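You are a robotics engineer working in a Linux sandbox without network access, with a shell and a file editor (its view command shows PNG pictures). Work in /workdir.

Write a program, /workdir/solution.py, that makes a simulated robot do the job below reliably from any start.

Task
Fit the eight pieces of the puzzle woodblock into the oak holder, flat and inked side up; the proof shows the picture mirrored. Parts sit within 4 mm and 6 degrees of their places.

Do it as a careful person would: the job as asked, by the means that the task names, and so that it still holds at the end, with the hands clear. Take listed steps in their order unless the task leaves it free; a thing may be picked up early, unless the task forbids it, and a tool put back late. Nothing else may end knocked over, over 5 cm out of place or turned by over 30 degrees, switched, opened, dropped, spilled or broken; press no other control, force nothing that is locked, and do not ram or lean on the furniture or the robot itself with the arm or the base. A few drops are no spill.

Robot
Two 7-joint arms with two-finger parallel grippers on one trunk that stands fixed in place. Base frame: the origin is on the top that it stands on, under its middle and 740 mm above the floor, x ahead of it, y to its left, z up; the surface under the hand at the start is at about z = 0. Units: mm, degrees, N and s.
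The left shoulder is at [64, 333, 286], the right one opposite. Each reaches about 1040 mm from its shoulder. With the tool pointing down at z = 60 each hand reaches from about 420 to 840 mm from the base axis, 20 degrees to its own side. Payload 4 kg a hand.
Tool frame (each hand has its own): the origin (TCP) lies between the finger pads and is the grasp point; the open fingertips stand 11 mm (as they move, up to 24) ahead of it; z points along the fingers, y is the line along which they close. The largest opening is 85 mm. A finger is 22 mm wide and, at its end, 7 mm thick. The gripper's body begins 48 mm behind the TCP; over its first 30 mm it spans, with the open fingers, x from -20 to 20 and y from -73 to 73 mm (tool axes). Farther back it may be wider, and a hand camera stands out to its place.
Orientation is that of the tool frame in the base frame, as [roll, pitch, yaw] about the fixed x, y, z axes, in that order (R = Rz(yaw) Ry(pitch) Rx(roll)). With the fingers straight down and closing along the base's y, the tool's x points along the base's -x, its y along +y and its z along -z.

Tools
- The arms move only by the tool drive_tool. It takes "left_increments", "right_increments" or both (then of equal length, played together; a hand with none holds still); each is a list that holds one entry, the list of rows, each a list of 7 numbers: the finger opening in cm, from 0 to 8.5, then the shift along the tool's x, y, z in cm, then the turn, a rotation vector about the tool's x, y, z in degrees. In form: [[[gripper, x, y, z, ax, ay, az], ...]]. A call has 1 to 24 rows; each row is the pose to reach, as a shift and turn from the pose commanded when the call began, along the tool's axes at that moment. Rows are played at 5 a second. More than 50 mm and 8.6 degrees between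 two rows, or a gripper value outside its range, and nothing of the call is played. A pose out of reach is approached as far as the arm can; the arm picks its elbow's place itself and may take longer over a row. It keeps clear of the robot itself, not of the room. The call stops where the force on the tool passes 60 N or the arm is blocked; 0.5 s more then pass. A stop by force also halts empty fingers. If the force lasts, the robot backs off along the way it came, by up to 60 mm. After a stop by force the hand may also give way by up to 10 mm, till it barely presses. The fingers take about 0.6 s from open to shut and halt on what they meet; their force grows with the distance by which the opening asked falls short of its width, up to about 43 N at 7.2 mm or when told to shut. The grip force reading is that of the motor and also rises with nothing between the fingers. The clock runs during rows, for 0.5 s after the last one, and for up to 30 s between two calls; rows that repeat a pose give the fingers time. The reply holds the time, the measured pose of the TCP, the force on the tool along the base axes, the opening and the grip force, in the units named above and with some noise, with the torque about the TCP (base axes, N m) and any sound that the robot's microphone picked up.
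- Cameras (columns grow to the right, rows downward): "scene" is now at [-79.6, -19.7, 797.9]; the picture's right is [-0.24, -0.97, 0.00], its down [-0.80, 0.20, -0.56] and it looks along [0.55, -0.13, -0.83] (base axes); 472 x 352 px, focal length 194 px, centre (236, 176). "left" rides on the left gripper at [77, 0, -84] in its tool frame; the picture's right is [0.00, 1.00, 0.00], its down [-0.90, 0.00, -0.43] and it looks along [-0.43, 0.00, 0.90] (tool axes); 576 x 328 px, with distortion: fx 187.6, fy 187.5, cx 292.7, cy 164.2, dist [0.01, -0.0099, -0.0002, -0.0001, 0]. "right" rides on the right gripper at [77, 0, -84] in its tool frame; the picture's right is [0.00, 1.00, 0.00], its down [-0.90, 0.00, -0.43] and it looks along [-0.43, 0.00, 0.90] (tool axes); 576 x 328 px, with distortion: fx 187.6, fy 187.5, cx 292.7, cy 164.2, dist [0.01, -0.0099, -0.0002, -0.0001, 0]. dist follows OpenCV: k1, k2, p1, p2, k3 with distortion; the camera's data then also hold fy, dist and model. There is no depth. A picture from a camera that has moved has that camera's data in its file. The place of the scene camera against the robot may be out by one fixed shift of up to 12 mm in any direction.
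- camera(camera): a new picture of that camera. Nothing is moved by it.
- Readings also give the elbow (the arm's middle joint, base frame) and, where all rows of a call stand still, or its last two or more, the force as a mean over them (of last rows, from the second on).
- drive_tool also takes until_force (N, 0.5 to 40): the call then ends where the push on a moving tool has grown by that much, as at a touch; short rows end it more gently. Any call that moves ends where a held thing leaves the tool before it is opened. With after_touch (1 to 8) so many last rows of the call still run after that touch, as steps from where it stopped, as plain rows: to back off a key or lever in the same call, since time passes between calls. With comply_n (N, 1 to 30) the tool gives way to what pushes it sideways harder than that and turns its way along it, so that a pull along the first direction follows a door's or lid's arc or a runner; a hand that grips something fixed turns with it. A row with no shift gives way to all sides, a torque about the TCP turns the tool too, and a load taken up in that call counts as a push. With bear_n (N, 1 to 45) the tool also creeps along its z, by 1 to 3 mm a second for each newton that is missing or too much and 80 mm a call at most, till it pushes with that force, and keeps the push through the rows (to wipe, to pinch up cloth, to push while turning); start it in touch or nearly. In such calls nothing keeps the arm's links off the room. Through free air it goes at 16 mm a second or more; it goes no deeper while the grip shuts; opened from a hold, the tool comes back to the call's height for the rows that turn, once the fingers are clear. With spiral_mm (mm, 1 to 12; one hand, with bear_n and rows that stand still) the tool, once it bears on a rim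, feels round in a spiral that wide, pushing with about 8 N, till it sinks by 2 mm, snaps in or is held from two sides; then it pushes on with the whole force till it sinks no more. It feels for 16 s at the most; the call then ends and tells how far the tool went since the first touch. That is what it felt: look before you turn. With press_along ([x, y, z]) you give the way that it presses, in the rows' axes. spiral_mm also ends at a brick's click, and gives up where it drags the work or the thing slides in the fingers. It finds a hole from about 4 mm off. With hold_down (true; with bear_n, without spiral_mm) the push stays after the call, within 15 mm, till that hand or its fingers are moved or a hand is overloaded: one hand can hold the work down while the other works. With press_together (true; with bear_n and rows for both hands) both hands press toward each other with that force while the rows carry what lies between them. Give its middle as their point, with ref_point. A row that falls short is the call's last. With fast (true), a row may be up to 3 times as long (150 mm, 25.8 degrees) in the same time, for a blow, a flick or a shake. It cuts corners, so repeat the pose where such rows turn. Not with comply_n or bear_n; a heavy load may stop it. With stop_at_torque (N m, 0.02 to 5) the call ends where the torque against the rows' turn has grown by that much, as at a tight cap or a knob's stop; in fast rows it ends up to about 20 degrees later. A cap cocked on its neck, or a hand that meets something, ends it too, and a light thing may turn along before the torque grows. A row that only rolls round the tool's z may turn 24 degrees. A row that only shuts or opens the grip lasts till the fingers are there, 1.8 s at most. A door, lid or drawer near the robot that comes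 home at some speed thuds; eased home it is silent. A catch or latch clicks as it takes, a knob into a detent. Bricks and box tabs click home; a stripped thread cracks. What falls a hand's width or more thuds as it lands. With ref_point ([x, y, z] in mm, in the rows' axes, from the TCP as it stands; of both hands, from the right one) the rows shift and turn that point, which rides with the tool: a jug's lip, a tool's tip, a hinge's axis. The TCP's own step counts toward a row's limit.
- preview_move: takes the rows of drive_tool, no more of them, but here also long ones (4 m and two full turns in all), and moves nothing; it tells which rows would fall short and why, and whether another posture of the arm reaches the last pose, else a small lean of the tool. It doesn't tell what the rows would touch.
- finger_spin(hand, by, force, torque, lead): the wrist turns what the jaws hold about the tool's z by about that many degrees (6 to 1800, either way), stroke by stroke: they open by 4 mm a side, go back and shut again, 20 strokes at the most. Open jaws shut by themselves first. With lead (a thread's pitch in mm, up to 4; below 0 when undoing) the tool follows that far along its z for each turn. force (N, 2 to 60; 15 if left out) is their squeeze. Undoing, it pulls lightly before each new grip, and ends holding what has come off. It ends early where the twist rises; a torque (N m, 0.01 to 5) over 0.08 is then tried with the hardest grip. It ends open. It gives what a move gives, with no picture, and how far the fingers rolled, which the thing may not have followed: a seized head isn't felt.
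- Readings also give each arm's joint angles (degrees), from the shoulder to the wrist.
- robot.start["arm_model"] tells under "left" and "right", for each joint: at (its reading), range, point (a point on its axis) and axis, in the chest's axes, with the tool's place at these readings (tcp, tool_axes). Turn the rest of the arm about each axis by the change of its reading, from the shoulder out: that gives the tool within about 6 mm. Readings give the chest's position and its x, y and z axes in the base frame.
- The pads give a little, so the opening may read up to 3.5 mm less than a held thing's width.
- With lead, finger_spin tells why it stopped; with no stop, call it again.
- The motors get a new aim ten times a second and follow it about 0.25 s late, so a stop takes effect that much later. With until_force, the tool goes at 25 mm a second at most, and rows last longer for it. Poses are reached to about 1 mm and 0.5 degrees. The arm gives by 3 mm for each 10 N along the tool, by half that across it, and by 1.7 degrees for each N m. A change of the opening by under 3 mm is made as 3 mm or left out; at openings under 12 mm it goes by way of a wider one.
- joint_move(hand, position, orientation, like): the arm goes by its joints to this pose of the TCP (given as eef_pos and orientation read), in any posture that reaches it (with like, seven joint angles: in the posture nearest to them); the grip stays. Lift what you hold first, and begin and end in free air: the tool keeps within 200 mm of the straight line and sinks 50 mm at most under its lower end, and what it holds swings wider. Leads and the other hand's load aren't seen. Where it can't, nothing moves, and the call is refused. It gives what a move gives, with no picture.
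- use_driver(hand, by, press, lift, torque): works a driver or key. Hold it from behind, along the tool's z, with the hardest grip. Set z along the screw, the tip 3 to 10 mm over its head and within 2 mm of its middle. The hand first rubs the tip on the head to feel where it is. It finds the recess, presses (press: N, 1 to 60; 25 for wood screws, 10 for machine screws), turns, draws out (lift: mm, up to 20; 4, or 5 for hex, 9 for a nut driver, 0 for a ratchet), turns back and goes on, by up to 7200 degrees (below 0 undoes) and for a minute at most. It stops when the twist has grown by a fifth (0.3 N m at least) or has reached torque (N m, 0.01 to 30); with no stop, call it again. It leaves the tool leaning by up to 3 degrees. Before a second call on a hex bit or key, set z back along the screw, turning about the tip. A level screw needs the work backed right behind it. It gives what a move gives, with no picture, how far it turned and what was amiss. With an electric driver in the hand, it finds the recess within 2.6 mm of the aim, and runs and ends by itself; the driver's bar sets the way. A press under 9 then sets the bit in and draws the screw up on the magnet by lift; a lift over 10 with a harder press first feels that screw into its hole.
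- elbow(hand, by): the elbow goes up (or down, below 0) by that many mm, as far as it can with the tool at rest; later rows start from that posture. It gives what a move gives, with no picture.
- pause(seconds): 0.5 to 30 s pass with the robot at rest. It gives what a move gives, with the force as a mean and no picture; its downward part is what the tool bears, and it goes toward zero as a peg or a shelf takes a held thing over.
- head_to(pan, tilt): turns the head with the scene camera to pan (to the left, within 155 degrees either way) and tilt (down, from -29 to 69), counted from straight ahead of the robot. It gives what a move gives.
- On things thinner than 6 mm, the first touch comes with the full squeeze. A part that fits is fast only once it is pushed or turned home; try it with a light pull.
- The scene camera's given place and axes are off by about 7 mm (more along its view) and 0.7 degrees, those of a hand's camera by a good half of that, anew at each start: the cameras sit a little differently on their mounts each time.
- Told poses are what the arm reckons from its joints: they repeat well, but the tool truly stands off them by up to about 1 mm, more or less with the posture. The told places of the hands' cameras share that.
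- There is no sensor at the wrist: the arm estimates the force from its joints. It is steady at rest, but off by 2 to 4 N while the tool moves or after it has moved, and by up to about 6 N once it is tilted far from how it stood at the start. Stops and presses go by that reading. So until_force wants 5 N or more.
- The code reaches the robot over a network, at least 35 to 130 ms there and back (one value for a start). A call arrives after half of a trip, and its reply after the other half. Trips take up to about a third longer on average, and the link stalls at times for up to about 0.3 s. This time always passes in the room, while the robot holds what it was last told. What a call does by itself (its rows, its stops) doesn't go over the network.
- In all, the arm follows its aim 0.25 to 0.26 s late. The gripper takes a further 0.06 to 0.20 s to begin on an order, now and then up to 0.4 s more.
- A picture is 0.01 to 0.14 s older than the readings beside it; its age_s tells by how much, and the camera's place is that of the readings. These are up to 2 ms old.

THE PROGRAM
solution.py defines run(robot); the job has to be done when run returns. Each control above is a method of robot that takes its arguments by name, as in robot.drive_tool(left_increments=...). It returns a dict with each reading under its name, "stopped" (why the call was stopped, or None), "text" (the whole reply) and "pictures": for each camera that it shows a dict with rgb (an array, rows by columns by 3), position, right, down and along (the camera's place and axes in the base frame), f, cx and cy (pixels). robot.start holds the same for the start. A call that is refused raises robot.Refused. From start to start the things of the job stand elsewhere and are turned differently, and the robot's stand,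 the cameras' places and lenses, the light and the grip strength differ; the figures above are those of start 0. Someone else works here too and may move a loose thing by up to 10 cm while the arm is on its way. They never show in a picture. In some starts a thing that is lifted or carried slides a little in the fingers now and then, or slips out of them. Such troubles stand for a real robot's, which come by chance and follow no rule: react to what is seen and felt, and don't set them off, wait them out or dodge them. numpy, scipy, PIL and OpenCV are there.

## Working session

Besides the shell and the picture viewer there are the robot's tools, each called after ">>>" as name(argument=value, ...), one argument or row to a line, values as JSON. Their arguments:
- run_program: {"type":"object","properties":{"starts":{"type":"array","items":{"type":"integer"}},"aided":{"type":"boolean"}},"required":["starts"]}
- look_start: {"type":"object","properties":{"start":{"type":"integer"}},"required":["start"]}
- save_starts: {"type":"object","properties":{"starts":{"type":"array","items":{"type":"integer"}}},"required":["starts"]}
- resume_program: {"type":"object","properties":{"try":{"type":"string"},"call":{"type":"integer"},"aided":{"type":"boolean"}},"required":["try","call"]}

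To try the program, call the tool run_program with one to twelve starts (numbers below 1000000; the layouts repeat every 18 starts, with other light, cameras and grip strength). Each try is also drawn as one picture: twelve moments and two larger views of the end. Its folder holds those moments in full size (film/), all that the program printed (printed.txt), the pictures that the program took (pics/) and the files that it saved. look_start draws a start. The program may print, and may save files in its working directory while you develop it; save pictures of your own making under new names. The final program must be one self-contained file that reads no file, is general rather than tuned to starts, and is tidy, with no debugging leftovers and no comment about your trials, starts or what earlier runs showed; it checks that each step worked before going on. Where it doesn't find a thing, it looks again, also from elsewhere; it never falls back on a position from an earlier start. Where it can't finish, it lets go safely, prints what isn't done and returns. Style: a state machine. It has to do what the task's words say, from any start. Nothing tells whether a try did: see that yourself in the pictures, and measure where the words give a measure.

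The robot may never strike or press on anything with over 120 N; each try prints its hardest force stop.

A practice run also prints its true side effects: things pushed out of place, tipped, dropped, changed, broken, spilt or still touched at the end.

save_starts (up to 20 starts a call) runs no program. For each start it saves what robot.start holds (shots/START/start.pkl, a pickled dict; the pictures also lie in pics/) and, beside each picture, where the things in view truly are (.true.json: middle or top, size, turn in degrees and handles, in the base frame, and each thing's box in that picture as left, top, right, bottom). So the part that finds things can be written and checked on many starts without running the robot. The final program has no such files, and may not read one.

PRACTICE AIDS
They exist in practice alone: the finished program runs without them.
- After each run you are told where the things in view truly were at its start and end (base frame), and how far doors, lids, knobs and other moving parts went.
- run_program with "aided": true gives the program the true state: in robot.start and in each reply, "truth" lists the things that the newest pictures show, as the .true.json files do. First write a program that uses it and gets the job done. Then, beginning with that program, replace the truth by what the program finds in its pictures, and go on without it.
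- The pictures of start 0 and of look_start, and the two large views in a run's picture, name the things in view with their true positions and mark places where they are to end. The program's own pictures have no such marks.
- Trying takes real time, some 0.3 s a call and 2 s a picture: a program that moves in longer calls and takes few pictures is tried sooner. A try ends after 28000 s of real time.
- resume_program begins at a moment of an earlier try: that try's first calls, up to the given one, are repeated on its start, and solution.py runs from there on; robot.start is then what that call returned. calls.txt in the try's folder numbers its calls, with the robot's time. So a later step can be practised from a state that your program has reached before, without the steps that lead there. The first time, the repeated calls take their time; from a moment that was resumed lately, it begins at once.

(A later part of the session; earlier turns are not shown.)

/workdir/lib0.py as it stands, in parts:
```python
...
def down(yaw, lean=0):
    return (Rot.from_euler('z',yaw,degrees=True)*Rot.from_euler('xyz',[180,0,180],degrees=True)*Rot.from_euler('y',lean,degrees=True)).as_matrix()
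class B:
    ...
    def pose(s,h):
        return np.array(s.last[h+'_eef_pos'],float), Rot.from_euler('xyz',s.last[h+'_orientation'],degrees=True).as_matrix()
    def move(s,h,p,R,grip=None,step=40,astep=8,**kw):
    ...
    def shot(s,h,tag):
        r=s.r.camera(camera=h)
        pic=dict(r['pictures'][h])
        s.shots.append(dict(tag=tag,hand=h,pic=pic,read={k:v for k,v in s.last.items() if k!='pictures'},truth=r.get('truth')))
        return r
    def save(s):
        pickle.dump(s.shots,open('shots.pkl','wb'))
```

```bash
cd /workdir; head -c 7000 runs/004_start3/printed.txt | cut -c1-1500 | head -40; python3 - <<'E'
import pickle,cv2,numpy as np
S=pickle.load(open('runs/004_start3/shots.pkl','rb'))
print([(i,s['tag']) for i,s in enumerate(S)])
idx=[i for i,s in enumerate(S) if s['tag']=='proof']
ims=[cv2.resize(S[i]['pic']['rgb'][:,:,::-1],None,fx=1.4,fy=1.4,interpolation=cv2.INTER_CUBIC) for i in idx]
cv2.imwrite('v/a.png',np.vstack([np.hstack(ims[:2]),np.hstack(ims[2:4])]))
E
```

```text
{'stopped': None, 'text': 'left hand would fall short: row 2, 3, 4, 5, 6 (row 2: joint 4 at its end (1 is at the shoulder); short by 12.0 mm and 0.0 degrees; another posture of the arm reaches the last pose)', 'left hand would fall short': 'row 2, 3, 4, 5, 6 (row 2: joint 4 at its end (1 is at the shoulder); short by 12.0 mm and 0.0 degrees; another posture of the arm reaches the last pose)', 'truth': [{'name': 'orange woodblock piece', 'centre': [377.0, 373.0, 18.0], 'size': [49.0, 45.0, 18.0], 'yaw': -104.0, 'tilt': 0, 'foot_top_z': [9.0, 27.0]}, {'name': 'yellow woodblock piece', 'centre': [350.0, 212.0, 18.0], 'size': [83.0, 47.0, 18.0], 'yaw': -143.0, 'tilt': 0, 'foot_top_z': [9.0, 27.0]}, {'name': 'pink woodblock piece', 'centre': [416.0, -191.0, 18.0], 'size': [101.0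, 53.0, 18.0], 'yaw': -82.0, 'tilt': 0, 'foot_top_z': [9.0, 27.0]}, {'name': 'green woodblock piece', 'centre': [278.0, 350.0, 18.0], 'size': [93.0, 45.0, 18.0], 'yaw': -140.0, 'tilt': 0, 'foot_top_z': [9.0, 27.0]}, {'name': 'purple woodblock piece', 'centre': [479.0, -289.0, 18.0], 'size': [85.0, 34.0, 18.0], 'yaw': 11.0, 'tilt': 0, 'foot_top_z': [9.0, 27.0]}, {'name': 'teal woodblock piece', 'centre': [459.0, 259.0, 18.0], 'size': [179.0, 32.0, 18.0], 'yaw': -90.0, 'tilt': 0, 'foot_top_z': [9.0, 27.0]}, {'name': 'blue woodblock piece', 'centre': [213.0, -302.0, 16.0], 'size': [115.0, 33.0, 18.0], 'yaw': -15.0, 'tilt': 8, 'foot_top_z': [-1.0, 34.0]}, {'name': 'red woodblock piece', 'centre': [340.0, -372.0
move right [ 400 -400  280] err [-0.2 -0.3 -0.1] [ 0.2 -0.3  0. ] None t 1.0 q [37.1, 9.5, 57.7, 105.4, -8.9, 69.4, -156.7] [] 0.46
move left [340.  10. 280.] err [-0.8 -0.5  0. ] [ 0.1 -0.1  0.1] None t 3.0 q [26.0, 20.6, -32.1, 89.8, 11.4, 72.9, 120.1] [] 0.86
move left [370.  10. 200.] err [ 1.3  0.1 -0.3] [0.1 0.1 0.1] None t 4.1 q [25.3, 28.1, -30.0, 94.8, 15.5, 61.5, 120.0] [] 0.54
move left [390.  10. 110.] err [-0.6 -0.2 -0.2] [-0.2 -0.2 -0.4] None t 5.4 q [27.2, 36.3, -25.6, 99.9, 20.2, 48.1, 118.3] [] 0.56
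move left [340.  60. 110.] err [ 0.  -0.4  0.1] [-0.3  0.2  0.2] None t 8.4 q [42.1, 26.7, -1.9, 113.8, 0.7, 39.5, 45.5] [] 1.36
move left [340.  40. 220.] err [-0.6 -0.3  0.3] [ 0.2 -0.3  0.1] None t 9.7 q [44.0, 18.1, -2.9, 101.7, 1.5, 60.2, 42.4] [] 0.74
move left [290.  10. 120.] err [ 0.1 -0.  -0.1] [ 0.1  0.4 -0.2] None t 12.7 q [65.7, 26.5, 16.2, 112.2, -10.8, 43.0, -43.0] [] 1.88
move left [331.3 -39.2 120. ] err [ 0.5 -0.4 -0.1] [ 0.1  -0.02 -0.  ] None t 15.6 q [78.3, 36.2, 37.7, 100.8, -26.9, 52.4, -109.1] [] 1.7
move left [342.2 167.7  58. ] err [ 0.1 -0.3  0.2] [-0.   0.  -0.1] None t 18.2 q [52.2, 30.4, 30.1, 128.9, -32.6, 28.0, -76.0] [] 1.51
move left [305. 212.  58.] err [-0.9  0.4 -0.8] [ 0.1 -0.1 -0.2] None t 20.8 q [30.2, 25.0, 6.0, 138.0, -8.2, 17.3, -16.8] [] 1.54
move left [350. 257.  58.] err [-0.2 -0.1  0.1] [-0.2 -0.1  0.4] None t 24.6 q [-0.5, 28.2, -18.5, 132.5, 23.1, 22.0, 52.1] [] 2.61
move left [395. 212.  58.] err [ 0.  -0.2 -0.4] [ 0.2  0.2 -0.2] None t 27.6 q [-11.7, 39.6, -44.2, 121.4, 46.4, 37.9, 115.3] [] 1.9
move left [390. 212. 140.] err [-0.5  1.1  1. ] [-0.3 -0.1 -0. ] None t 28.9 q [-21.5, 30.6, -56.5, 117.4, 33.7, 49.5, 125.8] [] 0.77
move left [504. 259.  58.] err [-0.2  0.4 -1. ] [-0.  -0.1 -0.1] None t 30.5 q [-19.5, 47.8, -45.4, 103.6, 44.9, 48.4, 131.8] [] 0.92
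move left [459. 304.  58.] err [ 0.2 -0.2  0.7] [0.1 0.1 0.6] None t 33.5 q [-12.1, 36.4, -22.4, 113.7, 23.7, 34.5, 63.3] [] 1.88
move left [414. 259.  58.] err [-0.7  0.   0.3] [-0.2 -0.1 -0.1] None t 36.6 q [12.8, 30.8, 2.4, 122.0, -3.2, 27.2, -7.8] [] 1.77
move left [451.2 214.7  58. ] err [-0.1 -0.4 -0.4] [ 0.02  0.1  -0.1 ] None t 39.4 q [34.4, 36.3, 25.9, 113.5, -26.0, 36.1, -71.5] [] 1.68
move left [452.1 219.6 140. ] err [ 0.1 -0.   0.6] [-0.  -0.  -0.2] None t 40.8 q [39.4, 27.4, 33.2, 109.1, -19.5, 49.1, -76.0] [] 0.92
move left [369.2 328.7  58. ] err [-0.1  0.3 -0.1] [-0.  -0.  -0.2] None t 42.6 q [18.5, 28.5, 24.5, 131.7, -28.3, 24.7, -50.4] [] 1.16
move left [332. 373.  58.] err [ 0.5 -0.2  0. ] [ 0.3 -0.1  0.2] None t 45.3 q [-7.6, 25.1, 1.6, 137.1, -1.4, 17.7, 10.2] [] 1.73
move left [377. 418.  58.] err [-0.4  0.3 -0.6] [-0.3 -0.   0.1] None t 48.3 q [-34.7, 31.6, -25.0, 126.8, 28.6, 26.9, 77.1] [] 1.98
move left [422. 373.  58.] err [ 0.1 -0.4  0.5] [ 0.   0.2 -0.1] None t 51.4 q [-40.3, 42.3, -48.9, 119.5, 49.8, 41.7, 138.5] [] 1.47
move left [417. 373. 140.] err [-0.9  0.   0.1] [ 0.2 -0.3  0. ] None t 52.6 q [-48.9, 33.7, -60.2, 115.9, 37.9, 52.2, 148.1] [] 0.57
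move left [323. 350.  58.] err [ 0.4 -0.1  0.5] [ 0.2 -0.1  0. ] None t 54.8 q [-38.6, 33.2, -46.2, 137.9, 55.2, 29.1, 126.0] [] 0.95
move left [278. 395.  58.] err [ 0.3 -0.2 -0.6] [-0.2  0.3  0.3] None t 57.9 q [-33.5, 24.6, -21.1, 144.3, 33.8, 15.3, 71.0] [] 1.37
move left [233. 350.  58.] err [37.2 36.1 -0.2] [ -0.26   0.19 -71.2 ] None t 61.2 q [-65.1, 59.8, -85.8, 145.2, 74.4, 63.2, -4.0] [] 1.76
move left [270.2 305.7  58. ] err [ 1.4 63.4  0.8] [-1.3000e+00  3.0000e-02 -1.1939e+02] None t 62.9 q [-61.2, 59.7, -85.9, 144.8, 73.3, 63.0, -38.9] [] 0.93
move left [271.1 310.6 140. ] err [-0.1  0.1 -0.1] [-0.17 -0.38  0.  ] None t 66.5 q [-62.1, 23.4, -83.7, 139.3, 35.2, 43.2, -128.0] [] 1.72
move left [271.  310.7 139.9] err [ 0.4 -0.3 -0.2] [ 0.14  0.01 -0.4 ] None t 70.4 q [-53.4, 55.2, -106.7, 139.0, 54.9, 74.1, -45.4] [] 1.8
move left [400 300 280] err [ 0.3  0.5 -0.1] [0.1 0.4 0.4] None t 72.4 q [-42.0, 62.0, -118.5, 103.0, 54.1, 107.9, 15.5] [] 1.03
move left [400 -90 280] err [-1.3 -0.1 -0.1] [ 0.4 -0.3  0. ] None t 75.3 q [24.0, 46.1, -63.8, 64.5, 40.7, 91.0, -78.1] [] 1.68
move left [330 -90 170] err [ 0.5 -0.4  0.6] [-0.69  0.09 -0.18] None t 77.7 q [72.0, 52.6, -30.7, 111.4, 90.1, 94.1, -161.0] [] 1.23
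move left [380 -90 150] err [ 0.2  1.  -0.2] [0.44 0.09 0.04] None t 78.8 q [69.3, 58.0, -25.9, 110.4, 97.2, 94.8, -162.9] [] 0.49
move left [ 400 -130  150] err [ 0.6  0.  -0.1] [-0.05  0.2   0.21] None t 79.8 q [68.7, 59.3, -24.7, 102.1, 99.2, 92.5, -156.3] [] 0.48
move left [400 -50 150] err [-0.2  0.5  0.5] [-0.23 -0.3  -0.27] None t 81.1 q [66.6, 56.6, -24.1, 118.2, 100.1, 93.7, -169.3] [] 0.58
move left [400 -90 280] err [ 0.4 -0.9 -1.5] [-0.2 -0.2 -0. ] None t 84.5 q [24.4, 44.9, -60.6, 64.8, 38.2, 89.1, -76.4] [] 1.49
move left [400 300 280] err [-1.5 -1.2  3.6] [0.5 0.2 0.2] None t 88.3 q [-47.2, 52.2, -109.9, 102.8, 48.6, 97.8, 24.6] [] 1.78
move righ
[(0, 'holder'), (1, 'holder'), (2, 'holder'), (3, 'holder'), (4, 'holder'), (5, 'holder'), (6, 'yellow'), (7, 'yellow'), (8, 'yellow'), (9, 'yellow'), (10, 'yellow'), (11, 'teal'), (12, 'teal'), (13, 'teal'), (14, 'teal'), (15, 'teal'), (16, 'orange'), (17, 'orange'), (18, 'orange'), (19, 'orange'), (20, 'orange'), (21, 'green'), (22, 'green'), (23, 'green'), (24, 'green'), (25, 'green'), (26, 'proof'), (27, 'proof'), (28, 'proof'), (29, 'proof'), (30, 'holder'), (31, 'holder'), (32, 'holder'), (33, 'holder'), (34, 'holder'), (35, 'holder'), (36, 'pink'), (37, 'pink'), (38, 'pink'), (39, 'pink'), (40, 'pink'), (41, 'purple'), (42, 'purple'), (43, 'purple'), (44, 'purple'), (45, 'purple'), (46, 'red'), (47, 'red'), (48, 'red'), (49, 'red'), (50, 'red'), (51, 'blue'), (52, 'blue'), (53, 'blue'), (54, 'blue'), (55, 'blue')]
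```

View /workdir/v/a.png

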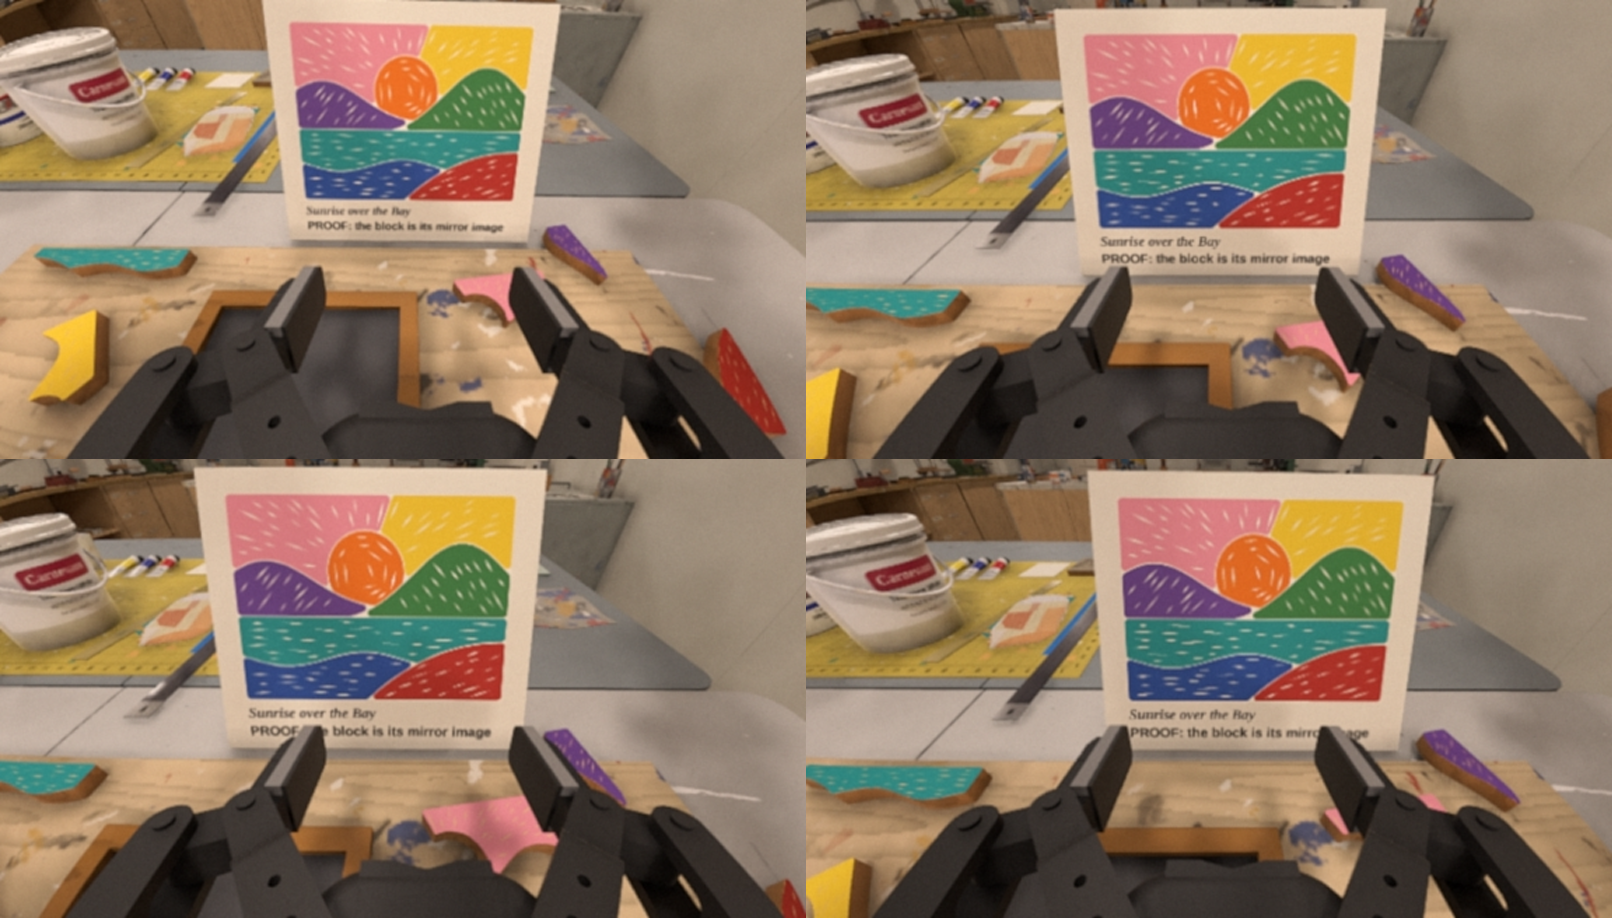

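```bash
cd /workdir; cat > vis0.py <<'E'
import pickle,cv2,numpy as np
from scipy.spatial.transform import Rotation as Rot
def cam(pic,corr=None):
    R=np.array([pic['right'],pic['down'],pic['along']],float).T
    u,_,vt=np.linalg.svd(R); R=u@vt
    p=np.array(pic['position'],float)
    if corr is not None:
        p=p+R@corr[:3]; R=R@Rot.from_rotvec(corr[3:6],degrees=True).as_matrix()
    return p,R
def proj(pic,P,corr=None):
    p,R=cam(pic,corr); q=(np.asarray(P,float)-p)@R
    x=q[...,0]/q[...,2]; y=q[...,1]/q[...,2]
    k1,k2,p1,p2,k3=pic.get('dist',np.zeros(5)); r2=x*x+y*y
    g=1+r2*(k1+r2*(k2+r2*k3))
    xd=x*g+2*p1*x*y+p2*(r2+2*x*x); yd=y*g+p1*(r2+2*y*y)+2*p2*x*y
    return np.stack([pic['f']*xd+pic['cx'],pic.get('fy',pic['f'])*yd+pic['cy']],-1)
def rect(pic,c,yaw,w,h,res,z,corr=None):
    a=np.radians(yaw); u=np.array([np.cos(a),np.sin(a),0]); v=np.array([-np.sin(a),np.cos(a),0])
    X,Y=np.meshgrid(np.arange(-w/2,w/2,res),np.arange(h/2,-h/2,-res))
    P=np.array([c[0],c[1],z])+X[...,None]*u+Y[...,None]*v
    uv=proj(pic,P,corr).astype(np.float32)
    return cv2.remap(pic['rgb'],uv[...,0],uv[...,1],cv2.INTER_CUBIC)
E
python3 - <<'E'
from vis0 import *
S=pickle.load(open('runs/004_start3/shots.pkl','rb'))
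T={}
for s in S:
    for t in s['truth']: T[t['name'].split()[0]]=t
rows=[]
for n in ['yellow','orange','green','pink','purple','red']:
    t=T[n]
    rows.append(np.hstack([rect(s['pic'],t['centre'],t['yaw'],120,70,1/3,27) for s in S if s['tag']==n]))
cv2.imwrite('v/a.png',np.vstack(rows)[:,:,::-1])
E
```

```text
(no output)
```

View /workdir/v/a.png

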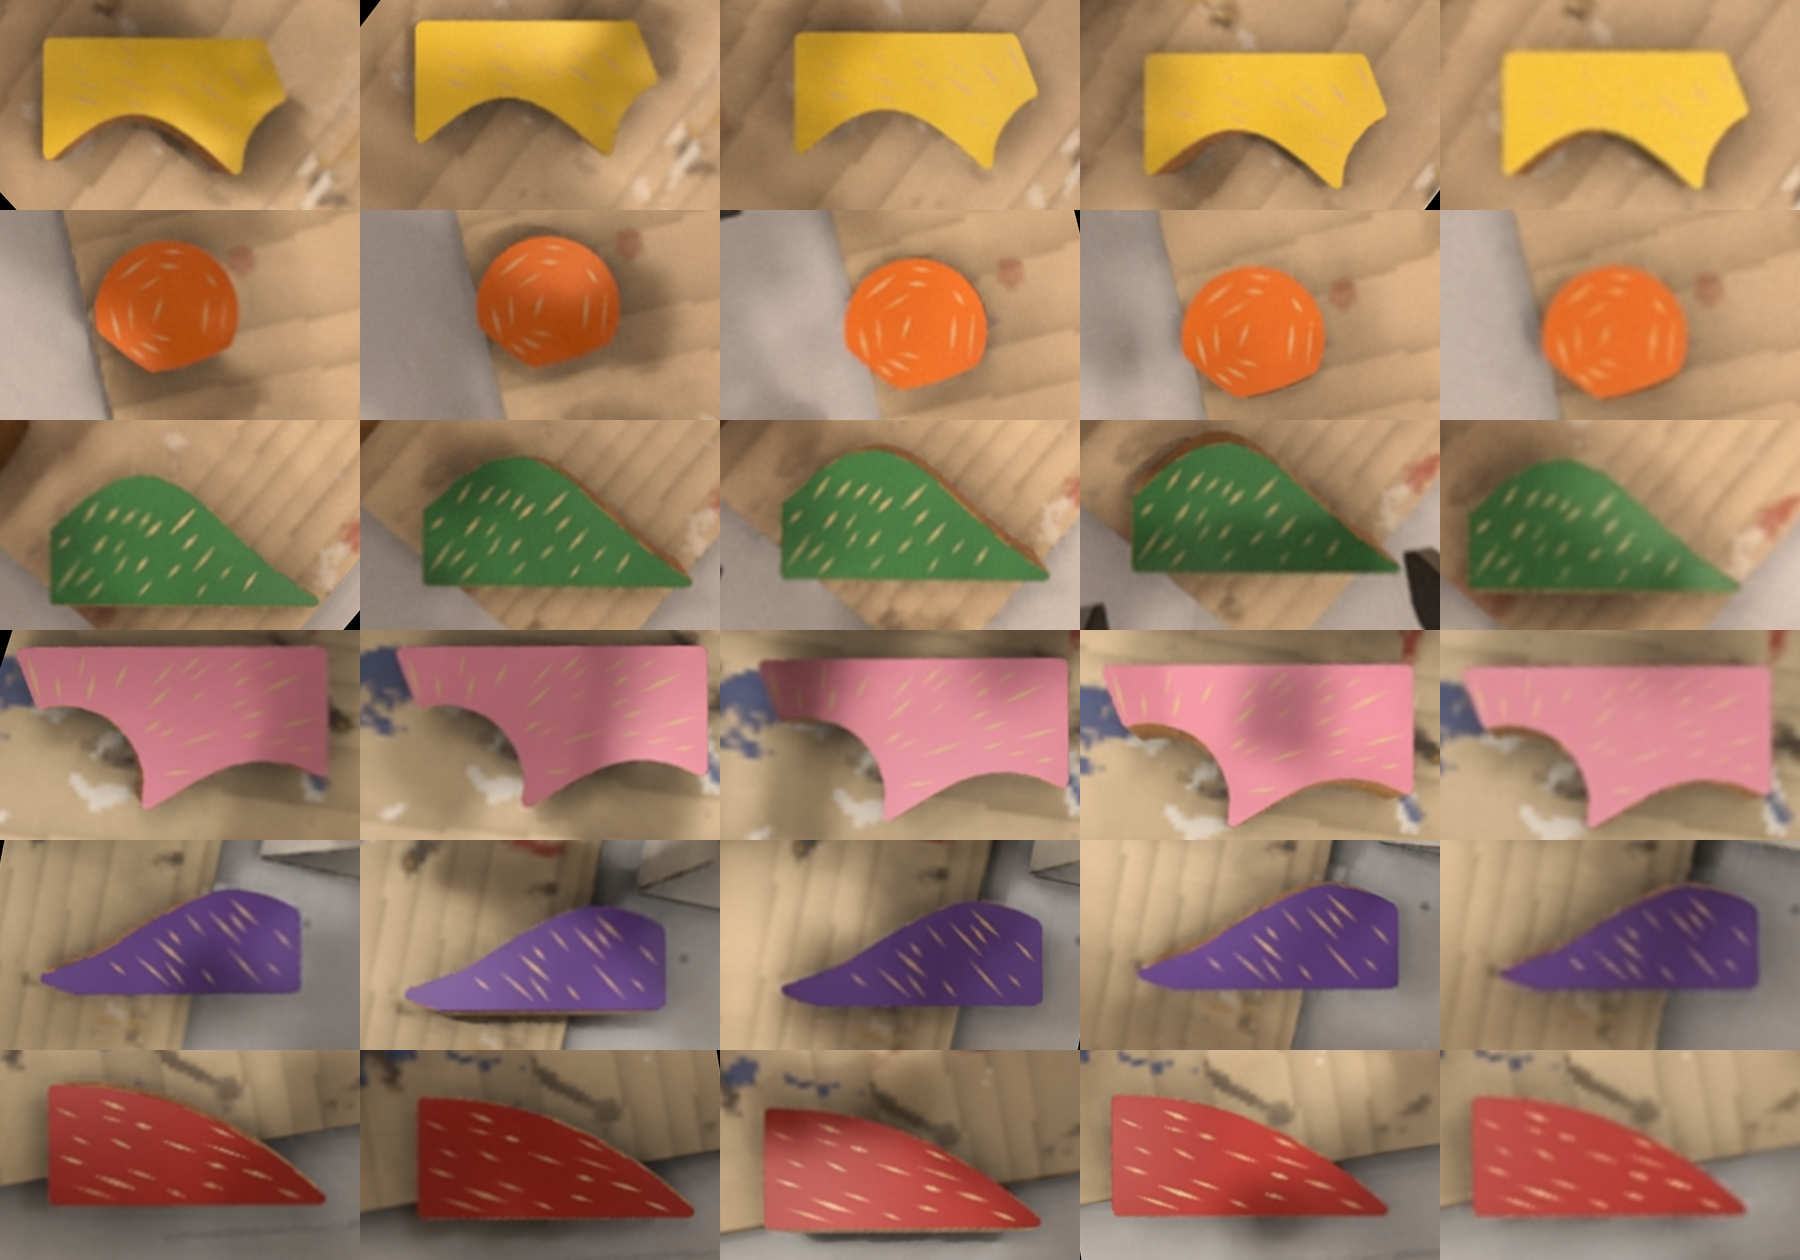

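```bash
cd /workdir; cat lib0.py > solution.py; cat >> solution.py <<'E'
def run(robot):
    b=B(robot)
    T={t['name'].split()[0] if 'piece' in t['name'] else t['name']:t for t in robot.start['truth']}
    yaw={'left':0,'right':0}
    def go(h,p,y,lean=0):
        while abs(y-yaw[h])>150:
            yaw[h]+=np.sign(y-yaw[h])*120
            b.move(h,b.pose(h)[0],down(yaw[h]))
        b.move(h,p,down(y,lean)); yaw[h]=y
    def view(h,c,y,z,ahead,tag):
        a=np.radians(y); u=np.array([np.cos(a),np.sin(a)])
        go(h,[*(np.array(c[:2])+u*ahead),z],y); b.shot(h,tag)
    go('right',[500,-600,280],0)
    H=T['oak block holder']['centre']
    for h,names in (('left',['yellow','teal','orange','green']),('right',['blue','purple','red','pink'])):
        go(h,[H[0]-50,H[1],280],0)
        for y,z,ah in ((0,200,30),(0,110,50),(90,110,50),(90,220,30),(150,120,50),(260,120,50)):
            view(h,H,y,z,ah,'holder')
        ys=[260,180,90,0]
        for n in names:
            c=T[n]['centre']
            for y in ys:
                if h=='left' and y>=180: y-=20
                if n=='pink' and y==180: y=160
                if n=='pink' and y==260: continue
                view(h,c,y,58,45,n)
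            view(h,c,yaw[h],140,40,n)
            ys=ys[::-1]
        go(h,[400,100 if h=='left' else -500,280],90)
    b.save()
E
```

```text
(no output)
```

>>> run_program(
  starts=[0],
  aided=true,
)

```text
start 0: the program ran to its end; ended at 130 s after 107 calls; force stops 0; side effects: none; picture: runs/005_start0/film.png
truly, at the start (base frame, mm): orange woodblock piece middle [261.0, 15.0, 9.0], turned 14.0 degrees; yellow woodblock piece middle [351.0, -79.0, 18.0], turned 115.0 degrees; pink woodblock piece middle [702.0, -367.0, 18.0], turned 62.0 degrees; green woodblock piece middle [264.0, -146.0, 18.0], turned -67.0 degrees; purple woodblock piece middle [634.0, -554.0, 18.0], turned 77.0 degrees; teal woodblock piece middle [424.0, -58.0, 18.0], turned -45.0 degrees; blue woodblock piece middle [554.0, -507.0, 18.0], turned 42.0 degrees; red woodblock piece middle [780.0, -538.0, 18.0], turned -124.0 degrees; oak block holder middle [516.0, -318.0, 16.0], turned -45.0 degrees; woodblock work board middle [530.0, -304.0, 5.0], turned -45.0 degrees; paint pail lid middle [474.0, 343.0, 171.0], turned 57.0 degrees; titanium white pail handle middle [517.0, 315.0, 105.0], turned to 126.0 degrees (shut -126.0, open 126.0); paint pail middle [474.0, 343.0, 88.0], turned 57.0 degrees
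truly, at the end (base frame, mm): orange woodblock piece middle [261.0, 15.0, 9.0], turned 14.0 degrees; yellow woodblock piece middle [351.0, -79.0, 18.0], turned 115.0 degrees; pink woodblock piece middle [702.0, -367.0, 18.0], turned 62.0 degrees; green woodblock piece middle [264.0, -146.0, 18.0], turned -67.0 degrees; purple woodblock piece middle [634.0, -554.0, 18.0], turned 77.0 degrees; teal woodblock piece middle [424.0, -58.0, 18.0], turned -45.0 degrees; blue woodblock piece middle [554.0, -507.0, 18.0], turned 42.0 degrees; red woodblock piece middle [780.0, -538.0, 18.0], turned -124.0 degrees; paint pail lid middle [474.0, 343.0, 171.0], turned 57.0 degrees; titanium white pail handle middle [517.0, 315.0, 105.0], turned to 126.0 degrees (shut -126.0, open 126.0); paint pail middle [474.0, 343.0, 88.0], turned 57.0 degrees; oak block holder middle [516.0, -318.0, 16.0], turned -45.0 degrees; woodblock work board middle [530.0, -304.0, 5.0], turned -45.0 degrees; painted card cut-out middle [648.0, 249.0, 6.0], turned 149.0 degrees; painted card cut-out middle [651.0, 261.0, 5.0], turned 146.0 degrees; painted card cut-out middle [645.0, 260.0, 4.0], turned 138.0 degrees
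truly, parts that move: titanium white pail handle turns from -126 (shut) to 126 (open) degrees: 126 at the start, 126 to 126 on the way, 126 at the end
9.9] [] 1.66
move right [ 554. -462.   58.] err [ 0.2 -1.   0.2] [ 0.1 -0.  -0.1] None t 89.2 q [-8.8, 43.7, 10.5, 91.8, -10.3, 45.5, -66.3] [] 2.36
move right [ 599. -507.   58.] err [-0.4  0.1  0.1] [ 0.   0.2 -0.2] None t 92.2 q [-0.6, 52.5, 33.5, 79.3, -31.2, 57.6, -139.6] [] 1.86
move right [ 594. -507.  140.] err [-1.1  0.6 -0.5] [ 0.  -0.1  0.1] None t 93.4 q [0.7, 45.7, 36.4, 76.6, -27.6, 66.4, -141.6] [] 0.78
move right [ 679. -554.   58.] err [ 1.5 -0.1  1.2] [-0.  0.  0.] None t 95.5 q [-7.7, 63.5, 33.8, 52.2, -31.6, 71.7, -144.7] [] 1.31
move right [ 634. -509.   58.] err [-0.6 -0.3 -1.5] [-0.2  0.1  0.1] None t 99.3 q [-10.3, 53.6, 14.4, 70.1, -13.4, 57.9, -63.7] [] 2.16
move right [ 589. -554.   58.] err [-0.4  0.3  0. ] [ 0.  -0.3  0. ] None t 102.3 q [-28.2, 50.4, -9.6, 77.0, 9.1, 53.0, 16.6] [] 1.76
move right [ 626.2 -598.3   58. ] err [ 0.3 -0.1 -0.1] [ 0.02  0.1  -0.  ] None t 105.1 q [-37.1, 59.9, -27.8, 61.1, 26.5, 64.7, 90.2] [] 1.63
move right [ 627.1 -593.4  140. ] err [-0.1 -0.4 -0.5] [-0.1   0.02 -0.2 ] None t 106.3 q [-36.6, 54.4, -29.0, 56.8, 24.3, 74.0, 91.5] [] 0.74
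move right [ 772.2 -582.3   58. ] err [-27.7  -0.9  15.5] [ 0.05 -0.31  0.1 ] None t 108.5 q [-20.9, 81.8, -25.2, 2.6, 24.9, 95.6, 99.9] [] 1.55
move right [ 735. -538.   58.] err [ 0.6 -0.1  0.2] [ 0.1  0.2 -0.1] None t 111.3 q [-20.1, 71.8, -13.6, 28.5, 13.1, 80.6, 13.5] [] 1.85
move right [ 780. -493.   58.] err [-5.2 -1.3 -1. ] [-0.59 -0.42  3.9 ] None t 115.0 q [-12.9, 82.8, -0.1, 2.2, 0.5, 94.5, -73.2] [] 2.64
move right [ 825. -538.   58.] err [-48.   41.3  -1.1] [-1.18 -0.35 86.3 ] None t 116.8 q [-13.0, 82.7, 4.5, 2.2, -4.2, 94.1, -80.5] [] 1.79
move right [ 820. -538.  140.] err [-43.4  39.1 -80. ] [-1.26 -0.38 82.5 ] None t 117.9 q [-13.2, 82.9, 4.6, 1.2, -4.2, 94.8, -84.3] [] 0.94
move right [ 747. -367.   58.] err [1.9 0.1 1.7] [-0.  -0.1 -0.4] None t 120.7 q [1.1, 66.7, 14.7, 39.2, -14.0, 75.2, -171.9] [] 2.05
move right [ 702. -322.   58.] err [-0.9  0.1  0.3] [0.3 0.  0.1] None t 123.7 q [-1.1, 58.6, -3.8, 57.5, 3.3, 63.9, -92.3] [] 2.01
move right [ 659.7 -351.6   58. ] err [ 0.7  0.4 -0.1] [-0.03 -0.09  0.1 ] None t 126.1 q [-11.9, 55.1, -20.3, 69.3, 19.5, 58.8, -30.4] [] 1.37
move right [ 664.4 -353.3  140. ] err [-0.6 -0.1 -0.4] [-0.03 -0.09 -0.1 ] None t 127.3 q [-11.9, 50.0, -21.0, 63.5, 17.1, 69.3, -28.3] [] 0.72
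move right [ 400 -500  280] err [0.1 0.1 0.2] [ 0.1 -0.4 -0.4] None t 129.7 q [-31.9, 11.7, -6.0, 98.6, 1.1, 69.5, -64.8] [] 1.46
```

```bash
cd /workdir; python3 - <<'E'
from vis0 import *
S=pickle.load(open('runs/005_start0/shots.pkl','rb'))
print([(i,s['tag']) for i,s in enumerate(S)])
T={}
for s in S:
    for t in s['truth']: T[t['name'].split()[0]]=t
t=T['oak']
a=np.hstack([rect(S[i]['pic'],t['centre'],t['yaw'],240,190,1/2.5,23) for i in (1,2,3)])
r=[]
for n in ('teal','blue'):
    t=T[n]; r.append(np.hstack([rect(s['pic'],t['centre'],t['yaw'],200,60,1/3,27) for s in S if s['tag']==n][:3]))
cv2.imwrite('v/a.png',np.vstack([a]+r)[:,:,::-1])
E
```

```text
[(0, 'holder'), (1, 'holder'), (2, 'holder'), (3, 'holder'), (4, 'holder'), (5, 'holder'), (6, 'yellow'), (7, 'yellow'), (8, 'yellow'), (9, 'yellow'), (10, 'yellow'), (11, 'teal'), (12, 'teal'), (13, 'teal'), (14, 'teal'), (15, 'teal'), (16, 'orange'), (17, 'orange'), (18, 'orange'), (19, 'orange'), (20, 'orange'), (21, 'green'), (22, 'green'), (23, 'green'), (24, 'green'), (25, 'green'), (26, 'holder'), (27, 'holder'), (28, 'holder'), (29, 'holder'), (30, 'holder'), (31, 'holder'), (32, 'blue'), (33, 'blue'), (34, 'blue'), (35, 'blue'), (36, 'blue'), (37, 'purple'), (38, 'purple'), (39, 'purple'), (40, 'purple'), (41, 'purple'), (42, 'red'), (43, 'red'), (44, 'red'), (45, 'red'), (46, 'red'), (47, 'pink'), (48, 'pink'), (49, 'pink'), (50, 'pink')]
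```

View /workdir/v/a.png

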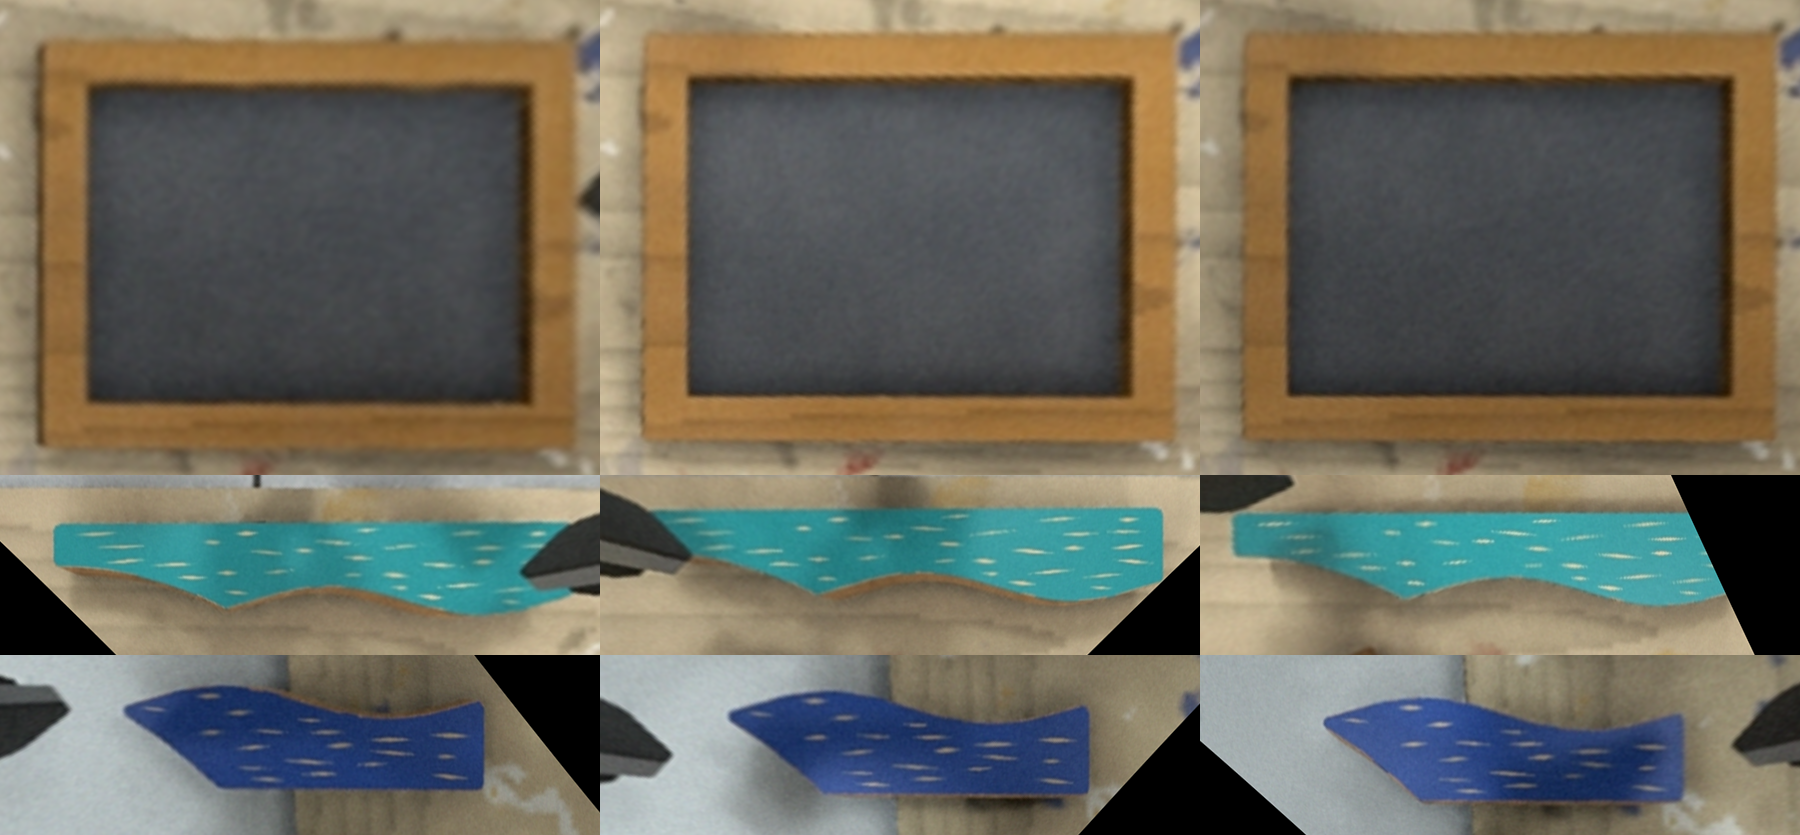

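```bash
cd /workdir; cat > shapes.py <<'E'
from vis0 import *
from scipy.optimize import least_squares
from scipy.ndimage import map_coordinates, gaussian_filter1d
import sys
NAMES=['yellow','pink','orange','green','purple','teal','red','blue']
def load(path):
    S=pickle.load(open(path,'rb')); T={}
    for s in S:
        for t in s['truth']: T[t['name'].split()[0]]=t
    return S,T
def resample(P,step):
    Q=np.vstack([P,P[:1]]); d=np.r_[0,np.cumsum(np.linalg.norm(np.diff(Q,axis=0),axis=1))]
    s=np.linspace(0,d[-1],int(d[-1]/step),endpoint=False)
    return np.c_[np.interp(s,d,Q[:,0]),np.interp(s,d,Q[:,1])]
def normals(P,k=1):
    t=np.roll(P,-k,0)-np.roll(P,k,0); t/=np.linalg.norm(t,axis=1)[:,None]
    return np.c_[t[:,1],-t[:,0]]
def seg(im):
    f=cv2.GaussianBlur(im.astype(np.float32),(0,0),1)+5; ch=f/f.sum(2,keepdims=True)
    h,w=ch.shape[:2]; c=np.median(ch[h//2-20:h//2+5,w//2-20:w//2+20].reshape(-1,3),0)
    d=np.linalg.norm(ch-c,axis=2); bg=np.median(np.r_[d[0],d[-1]])
    m=(d<0.5*bg).astype(np.uint8)
    cs,_=cv2.findContours(m,cv2.RETR_EXTERNAL,cv2.CHAIN_APPROX_NONE); return max(cs,key=cv2.contourArea)[:,0].astype(float)
def initial(S,T,n):
    s=[s for s in S if s['tag']==n][-1]; t=T[n]
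    im=rect(s['pic'],t['centre'],t['yaw'],200,80,1/3,t['foot_top_z'][1])
    c=seg(im); P=np.c_[c[:,0]/3,-c[:,1]/3]; P=gaussian_filter1d(P,2,axis=0,mode='wrap')
    P-=(P.max(0)+P.min(0))/2; P*=np.array(t['size'][:2])/(P.max(0)-P.min(0))
    if np.sum(P[:,0]*np.roll(P[:,1],-1)-P[:,1]*np.roll(P[:,0],-1))<0: P=P[::-1]
    return resample(P,0.7)
def world(P,pose,z):
    a=np.radians(pose[2]); c,s=np.cos(a),np.sin(a)
    return np.c_[pose[0]+c*P[:,0]-s*P[:,1],pose[1]+s*P[:,0]+c*P[:,1],np.full(len(P),z)]
def gripmask(uv):
    u=np.abs(uv[:,0]-298); v=uv[:,1]
    return (uv[:,0]>5)&(uv[:,0]<570)&(v>5)&(v<280)&~((u>55)&(v>180)&(u<115+(v-180)*1.3))
def edges(pic,uv,nr,L):
    im=pic['rgb'].astype(float); t=np.arange(-L-3,L+3.01,0.25)
    pts=uv[:,None]+t[None,:,None]*nr[:,None]
    C=np.stack([map_coordinates(im[...,k],[pts[...,1],pts[...,0]],order=1,mode='nearest') for k in range(3)],-1)
    C=gaussian_filter1d(C,1.5,axis=1)
    if L>2:
        ch=(C+5)/(C+5).sum(2,keepdims=True); col=np.median(ch[:,:6].reshape(-1,3),0)
        d=np.linalg.norm(ch-col,axis=2); thr=0.5*np.median(d[:,-4:])
        cum=np.cumsum(np.where(d<thr,1,-1),axis=1); k=np.clip(cum.argmax(1),12,len(t)-13)
        return t[k],np.ones(len(k))
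    G=np.gradient(C,axis=1); mag=np.linalg.norm(G,axis=2)*np.exp(-(t/3)**2)
    k=mag[:,12:-12].argmax(1)+12; r=np.arange(len(k))
    i=C[r,k-8]; o=C[r,k+8]; dd=i-o; con=np.linalg.norm(dd,axis=1)
    m=((C-o[:,None])*dd[:,None]).sum(2)/con[:,None]**2
    win=np.abs(np.arange(len(t))[None]-k[:,None])<=8
    e=t[k]-2.125+(np.clip(m,0,1)*win).sum(1)*0.25
    return e,np.clip(con/60,0,1)
def rectangle(w,h):
    a=np.arange(-w/2+4,w/2-3.9,2); b=np.arange(-h/2+4,h/2-3.9,2)
    P=np.vstack([np.c_[a,0*a-h/2],np.c_[0*b+w/2,b],np.c_[a,0*a+h/2],np.c_[0*b-w/2,b]])
    N=np.vstack([[[0,-1]]*len(a),[[1,0]]*len(b),[[0,1]]*len(a),[[-1,0]]*len(b)]).astype(float)
    return P,N
if __name__=='__main__':
    runs=[load('runs/004_start3/shots.pkl'),load('runs/005_start0/shots.pkl')]
    M={n:initial(*runs[1 if n in('blue',) else 0],n) for n in NAMES}
    views=[]
    for ri,(S,T) in enumerate(runs):
        for s in S:
            n=s['tag']
            if n in NAMES and T[n]['tilt']==0: views.append(dict(r=ri,h=s['hand'],n=n,pic=s['pic'],t=T[n],d=np.zeros(4)))
    keys=sorted({(v['r'],v['h']) for v in views}); corr={k:np.zeros(6) for k in keys}
    pk=sorted({(v['r'],v['n']) for v in views}); pose={k:np.array([*runs[k[0]][1][k[1]]['centre'][:2],runs[k[0]][1][k[1]]['yaw']],float) for k in pk}
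    def pts(v,P,c,po,d): 
        W=world(P,po+np.r_[d[:2],d[3]],v['t']['foot_top_z'][1]+d[2]); return proj(v['pic'],W,c)
    for it,L in enumerate([14,10,5,3,2,2,2,2,2,2]):
        for v in views:
            P=M[v['n']]; N=normals(P,2); a=(corr[v['r'],v['h']],pose[v['r'],v['n']],v['d'])
            uv=pts(v,P,*a); tg=pts(v,P+0.1*np.c_[-N[:,1],N[:,0]],*a)-uv; nn=pts(v,P+0.1*N,*a)-uv
            nr=np.c_[tg[:,1],-tg[:,0]]; nr/=np.linalg.norm(nr,axis=1)[:,None]; nr*=np.sign((nr*nn).sum(1))[:,None]
            e,w=edges(v['pic'],uv,nr,L); w=w*gripmask(uv)
            p,_=cam(v['pic'],a[0]); W=world(P,a[1],27); Nw=world(N,[0,0,a[1][2]],0)
            face=((p-W)*Nw).sum(1)/(p-W)[:,2]
            v.update(tgt=uv+e[:,None]*nr,nr=nr,w=w,sc=(nn*nr).sum(1)*10,face=face)
        for key in keys:
            vs=[v for v in views if (v['r'],v['h'])==key]; ps=sorted({(v['r'],v['n']) for v in vs})
            def un(x): return x[:6],{k:x[6+3*i:9+3*i] for i,k in enumerate(ps)},x[6+3*len(ps):].reshape(-1,4)
            def f(x):
                c,po,D=un(x); R=[c/np.r_[[4]*3,[.4]*3],(D/[.3,.3,.3,.1]).ravel()]
                for v,d in zip(vs,D):
                    R.append((((pts(v,M[v['n']][::3],c,po[v['r'],v['n']],d)-v['tgt'][::3])*v['nr'][::3]).sum(1)*v['w'][::3])/(0.3 if L<=2 else 2))
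                return np.concatenate(R)
            x0=np.r_[corr[key],np.concatenate([pose[k] for k in ps]),np.concatenate([v['d'] for v in vs])]
            r=least_squares(f,x0,loss='soft_l1',max_nfev=6); c,po,D=un(r.x); corr[key]=c; pose.update(po)
            for v,d in zip(vs,D): v['d']=d
            if it==9: print(key,np.round(c,2),np.round(D.std(0),2),{k[1]:np.round(p-[*runs[k[0]][1][k[1]]['centre'][:2],runs[k[0]][1][k[1]]['yaw']],1).tolist() for k,p in po.items()})
        if it>=3:
            for n in NAMES:
                E=[];W=[];F=[]
                for v in views:
                    if v['n']!=n: continue
                    e=((v['tgt']-pts(v,M[n],corr[v['r'],v['h']],pose[v['r'],n],v['d']))*v['nr']).sum(1)/v['sc']
                    E.append(e); W.append(v['w']**2*v['sc']**2*np.where(v['face']>0,0.1,1)/(1+(e/0.4)**2)+1e-6); F.append(v['face'])
                E=np.array(E);W=np.array(W);F=np.array(F)
                up=gaussian_filter1d((E*W).sum(0),1.0,mode='wrap')/gaussian_filter1d(W.sum(0),1.0,mode='wrap')
                P=M[n]+up[:,None]*normals(M[n],2); P=resample(gaussian_filter1d(P,0.5,axis=0,mode='wrap'),0.7); c=(P.max(0)+P.min(0))/2; M[n]=P-c
                for k in pose:
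                    if k[1]==n: pose[k][:2]=world(c[None],pose[k],0)[0,:2]
                ok=W>0.01
                if it==9: print(n,np.round(np.ptp(P,axis=0),2),runs[0][1][n]['size'],'mad',np.round(np.median(np.abs(E[ok])),3),'by face',[np.round(np.median(E[ok&(F>a)&(F<b)]),2) for a,b in((-1,-.2),(-.2,0),(0,.1),(.1,.2),(.2,1))])
    pickle.dump((M,corr),open('shapes.pkl','wb'))
E
time python3 shapes.py 2>&1 | sed 's/np.float64//g'
```

```text
/workdir/shapes.py:50: RuntimeWarning: invalid value encountered in divide
  m=((C-o[:,None])*dd[:,None]).sum(2)/con[:,None]**2
Traceback (most recent call last):
  File "/workdir/shapes.py", line 101, in <module>
    P=M[n]+up[:,None]*normals(M[n],2); P=resample(gaussian_filter1d(P,0.5,axis=0,mode='wrap'),0.7); c=(P.max(0)+P.min(0))/2; M[n]=P-c
                                         ~~~~~~~~^^^^^^^^^^^^^^^^^^^^^^^^^^^^^^^^^^^^^^^^^^^^^^^^^
  File "/workdir/shapes.py", line 13, in resample
    s=np.linspace(0,d[-1],int(d[-1]/step),endpoint=False)
                          ~~~^^^^^^^^^^^^
ValueError: cannot convert float NaN to integer
real	0m21.162s
user	0m32.880s
sys	0m0.336s
```

```bash
cd /workdir; sed -i 's/con=np.linalg.norm(dd,axis=1)$/con=np.linalg.norm(dd,axis=1)+1e-6/' shapes.py; export OMP_NUM_THREADS=1; time python3 shapes.py 2>&1 | sed 's/np.float64//g'
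```

```text
numpy/_core/fromnumeric.py:3860: RuntimeWarning: Mean of empty slice.
  return _methods._mean(a, axis=axis, dtype=dtype,
numpy/_core/_methods.py:144: RuntimeWarning: invalid value encountered in scalar divide
  ret = ret.dtype.type(ret / rcount)
(0, 'left') [-4.19  3.65 -2.11 -0.43  0.27 -0.03] [0.19 0.15 0.56 0.06] {'green': [0.1, -0.3, 0.1], 'orange': [-0.3, 0.1, 1.6], 'teal': [-0.2, -0.2, 0.1], 'yellow': [0.3, -0.3, -0.2]}
(0, 'right') [-0.87  2.94  4.08 -0.06 -0.09 -0.02] [0.26 0.31 0.64 0.07] {'pink': [0.6, -0.6, -0.0], 'purple': [0.5, -0.8, 0.4], 'red': [0.7, -0.7, 0.1]}
(1, 'left') [ 2.57 -1.06 -5.58 -0.08  0.36  0.21] [0.25 0.16 0.68 0.06] {'green': [-0.7, 0.3, 0.3], 'orange': [0.4, -0.1, 1.8], 'teal': [0.1, -0.3, 0.1], 'yellow': [-0.9, -0.3, -0.8]}
(1, 'right') [ 1.85 -0.78  5.85 -0.37 -0.11 -0.15] [0.21 0.16 0.48 0.07] {'blue': [0.2, 0.8, -0.1], 'pink': [-0.1, 0.9, -0.4], 'purple': [0.2, 0.6, -0.1], 'red': [0.6, 0.1, -0.0]}
yellow [83.69 46.71] [83.0, 47.0, 18.0] mad 0.044 by face [(-0.01), (-0.01), (0.01), (-0.05), (-0.01)]
pink [101.7   52.99] [101.0, 53.0, 18.0] mad 0.062 by face [(-0.01), (0.0), (-0.01), (-0.01), (-0.01)]
orange [49.11 44.85] [49.0, 45.0, 18.0] mad 0.04 by face [(-0.0), (-0.01), (-0.0), (-0.01), (nan)]
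green [92.18 44.85] [93.0, 45.0, 18.0] mad 0.096 by face [(0.0), (-0.01), (-0.03), (0.02), (0.06)]
purple [84.94 34.07] [85.0, 34.0, 18.0] mad 0.069 by face [(0.0), (0.01), (-0.02), (0.01), (0.03)]
teal [178.89  32.12] [179.0, 32.0, 18.0] mad 0.046 by face [(-0.0), (0.01), (-0.01), (0.0), (-0.0)]
red [90.08 39.67] [90.0, 40.0, 18.0] mad 0.073 by face [(0.01), (0.0), (0.02), (-0.02), (nan)]
blue [114.42  32.68] [115.0, 33.0, 18.0] mad 0.061 by face [(0.0), (0.02), (-0.01), (-0.01), (0.07)]
real	0m27.264s
user	0m27.006s
sys	0m0.264s
```

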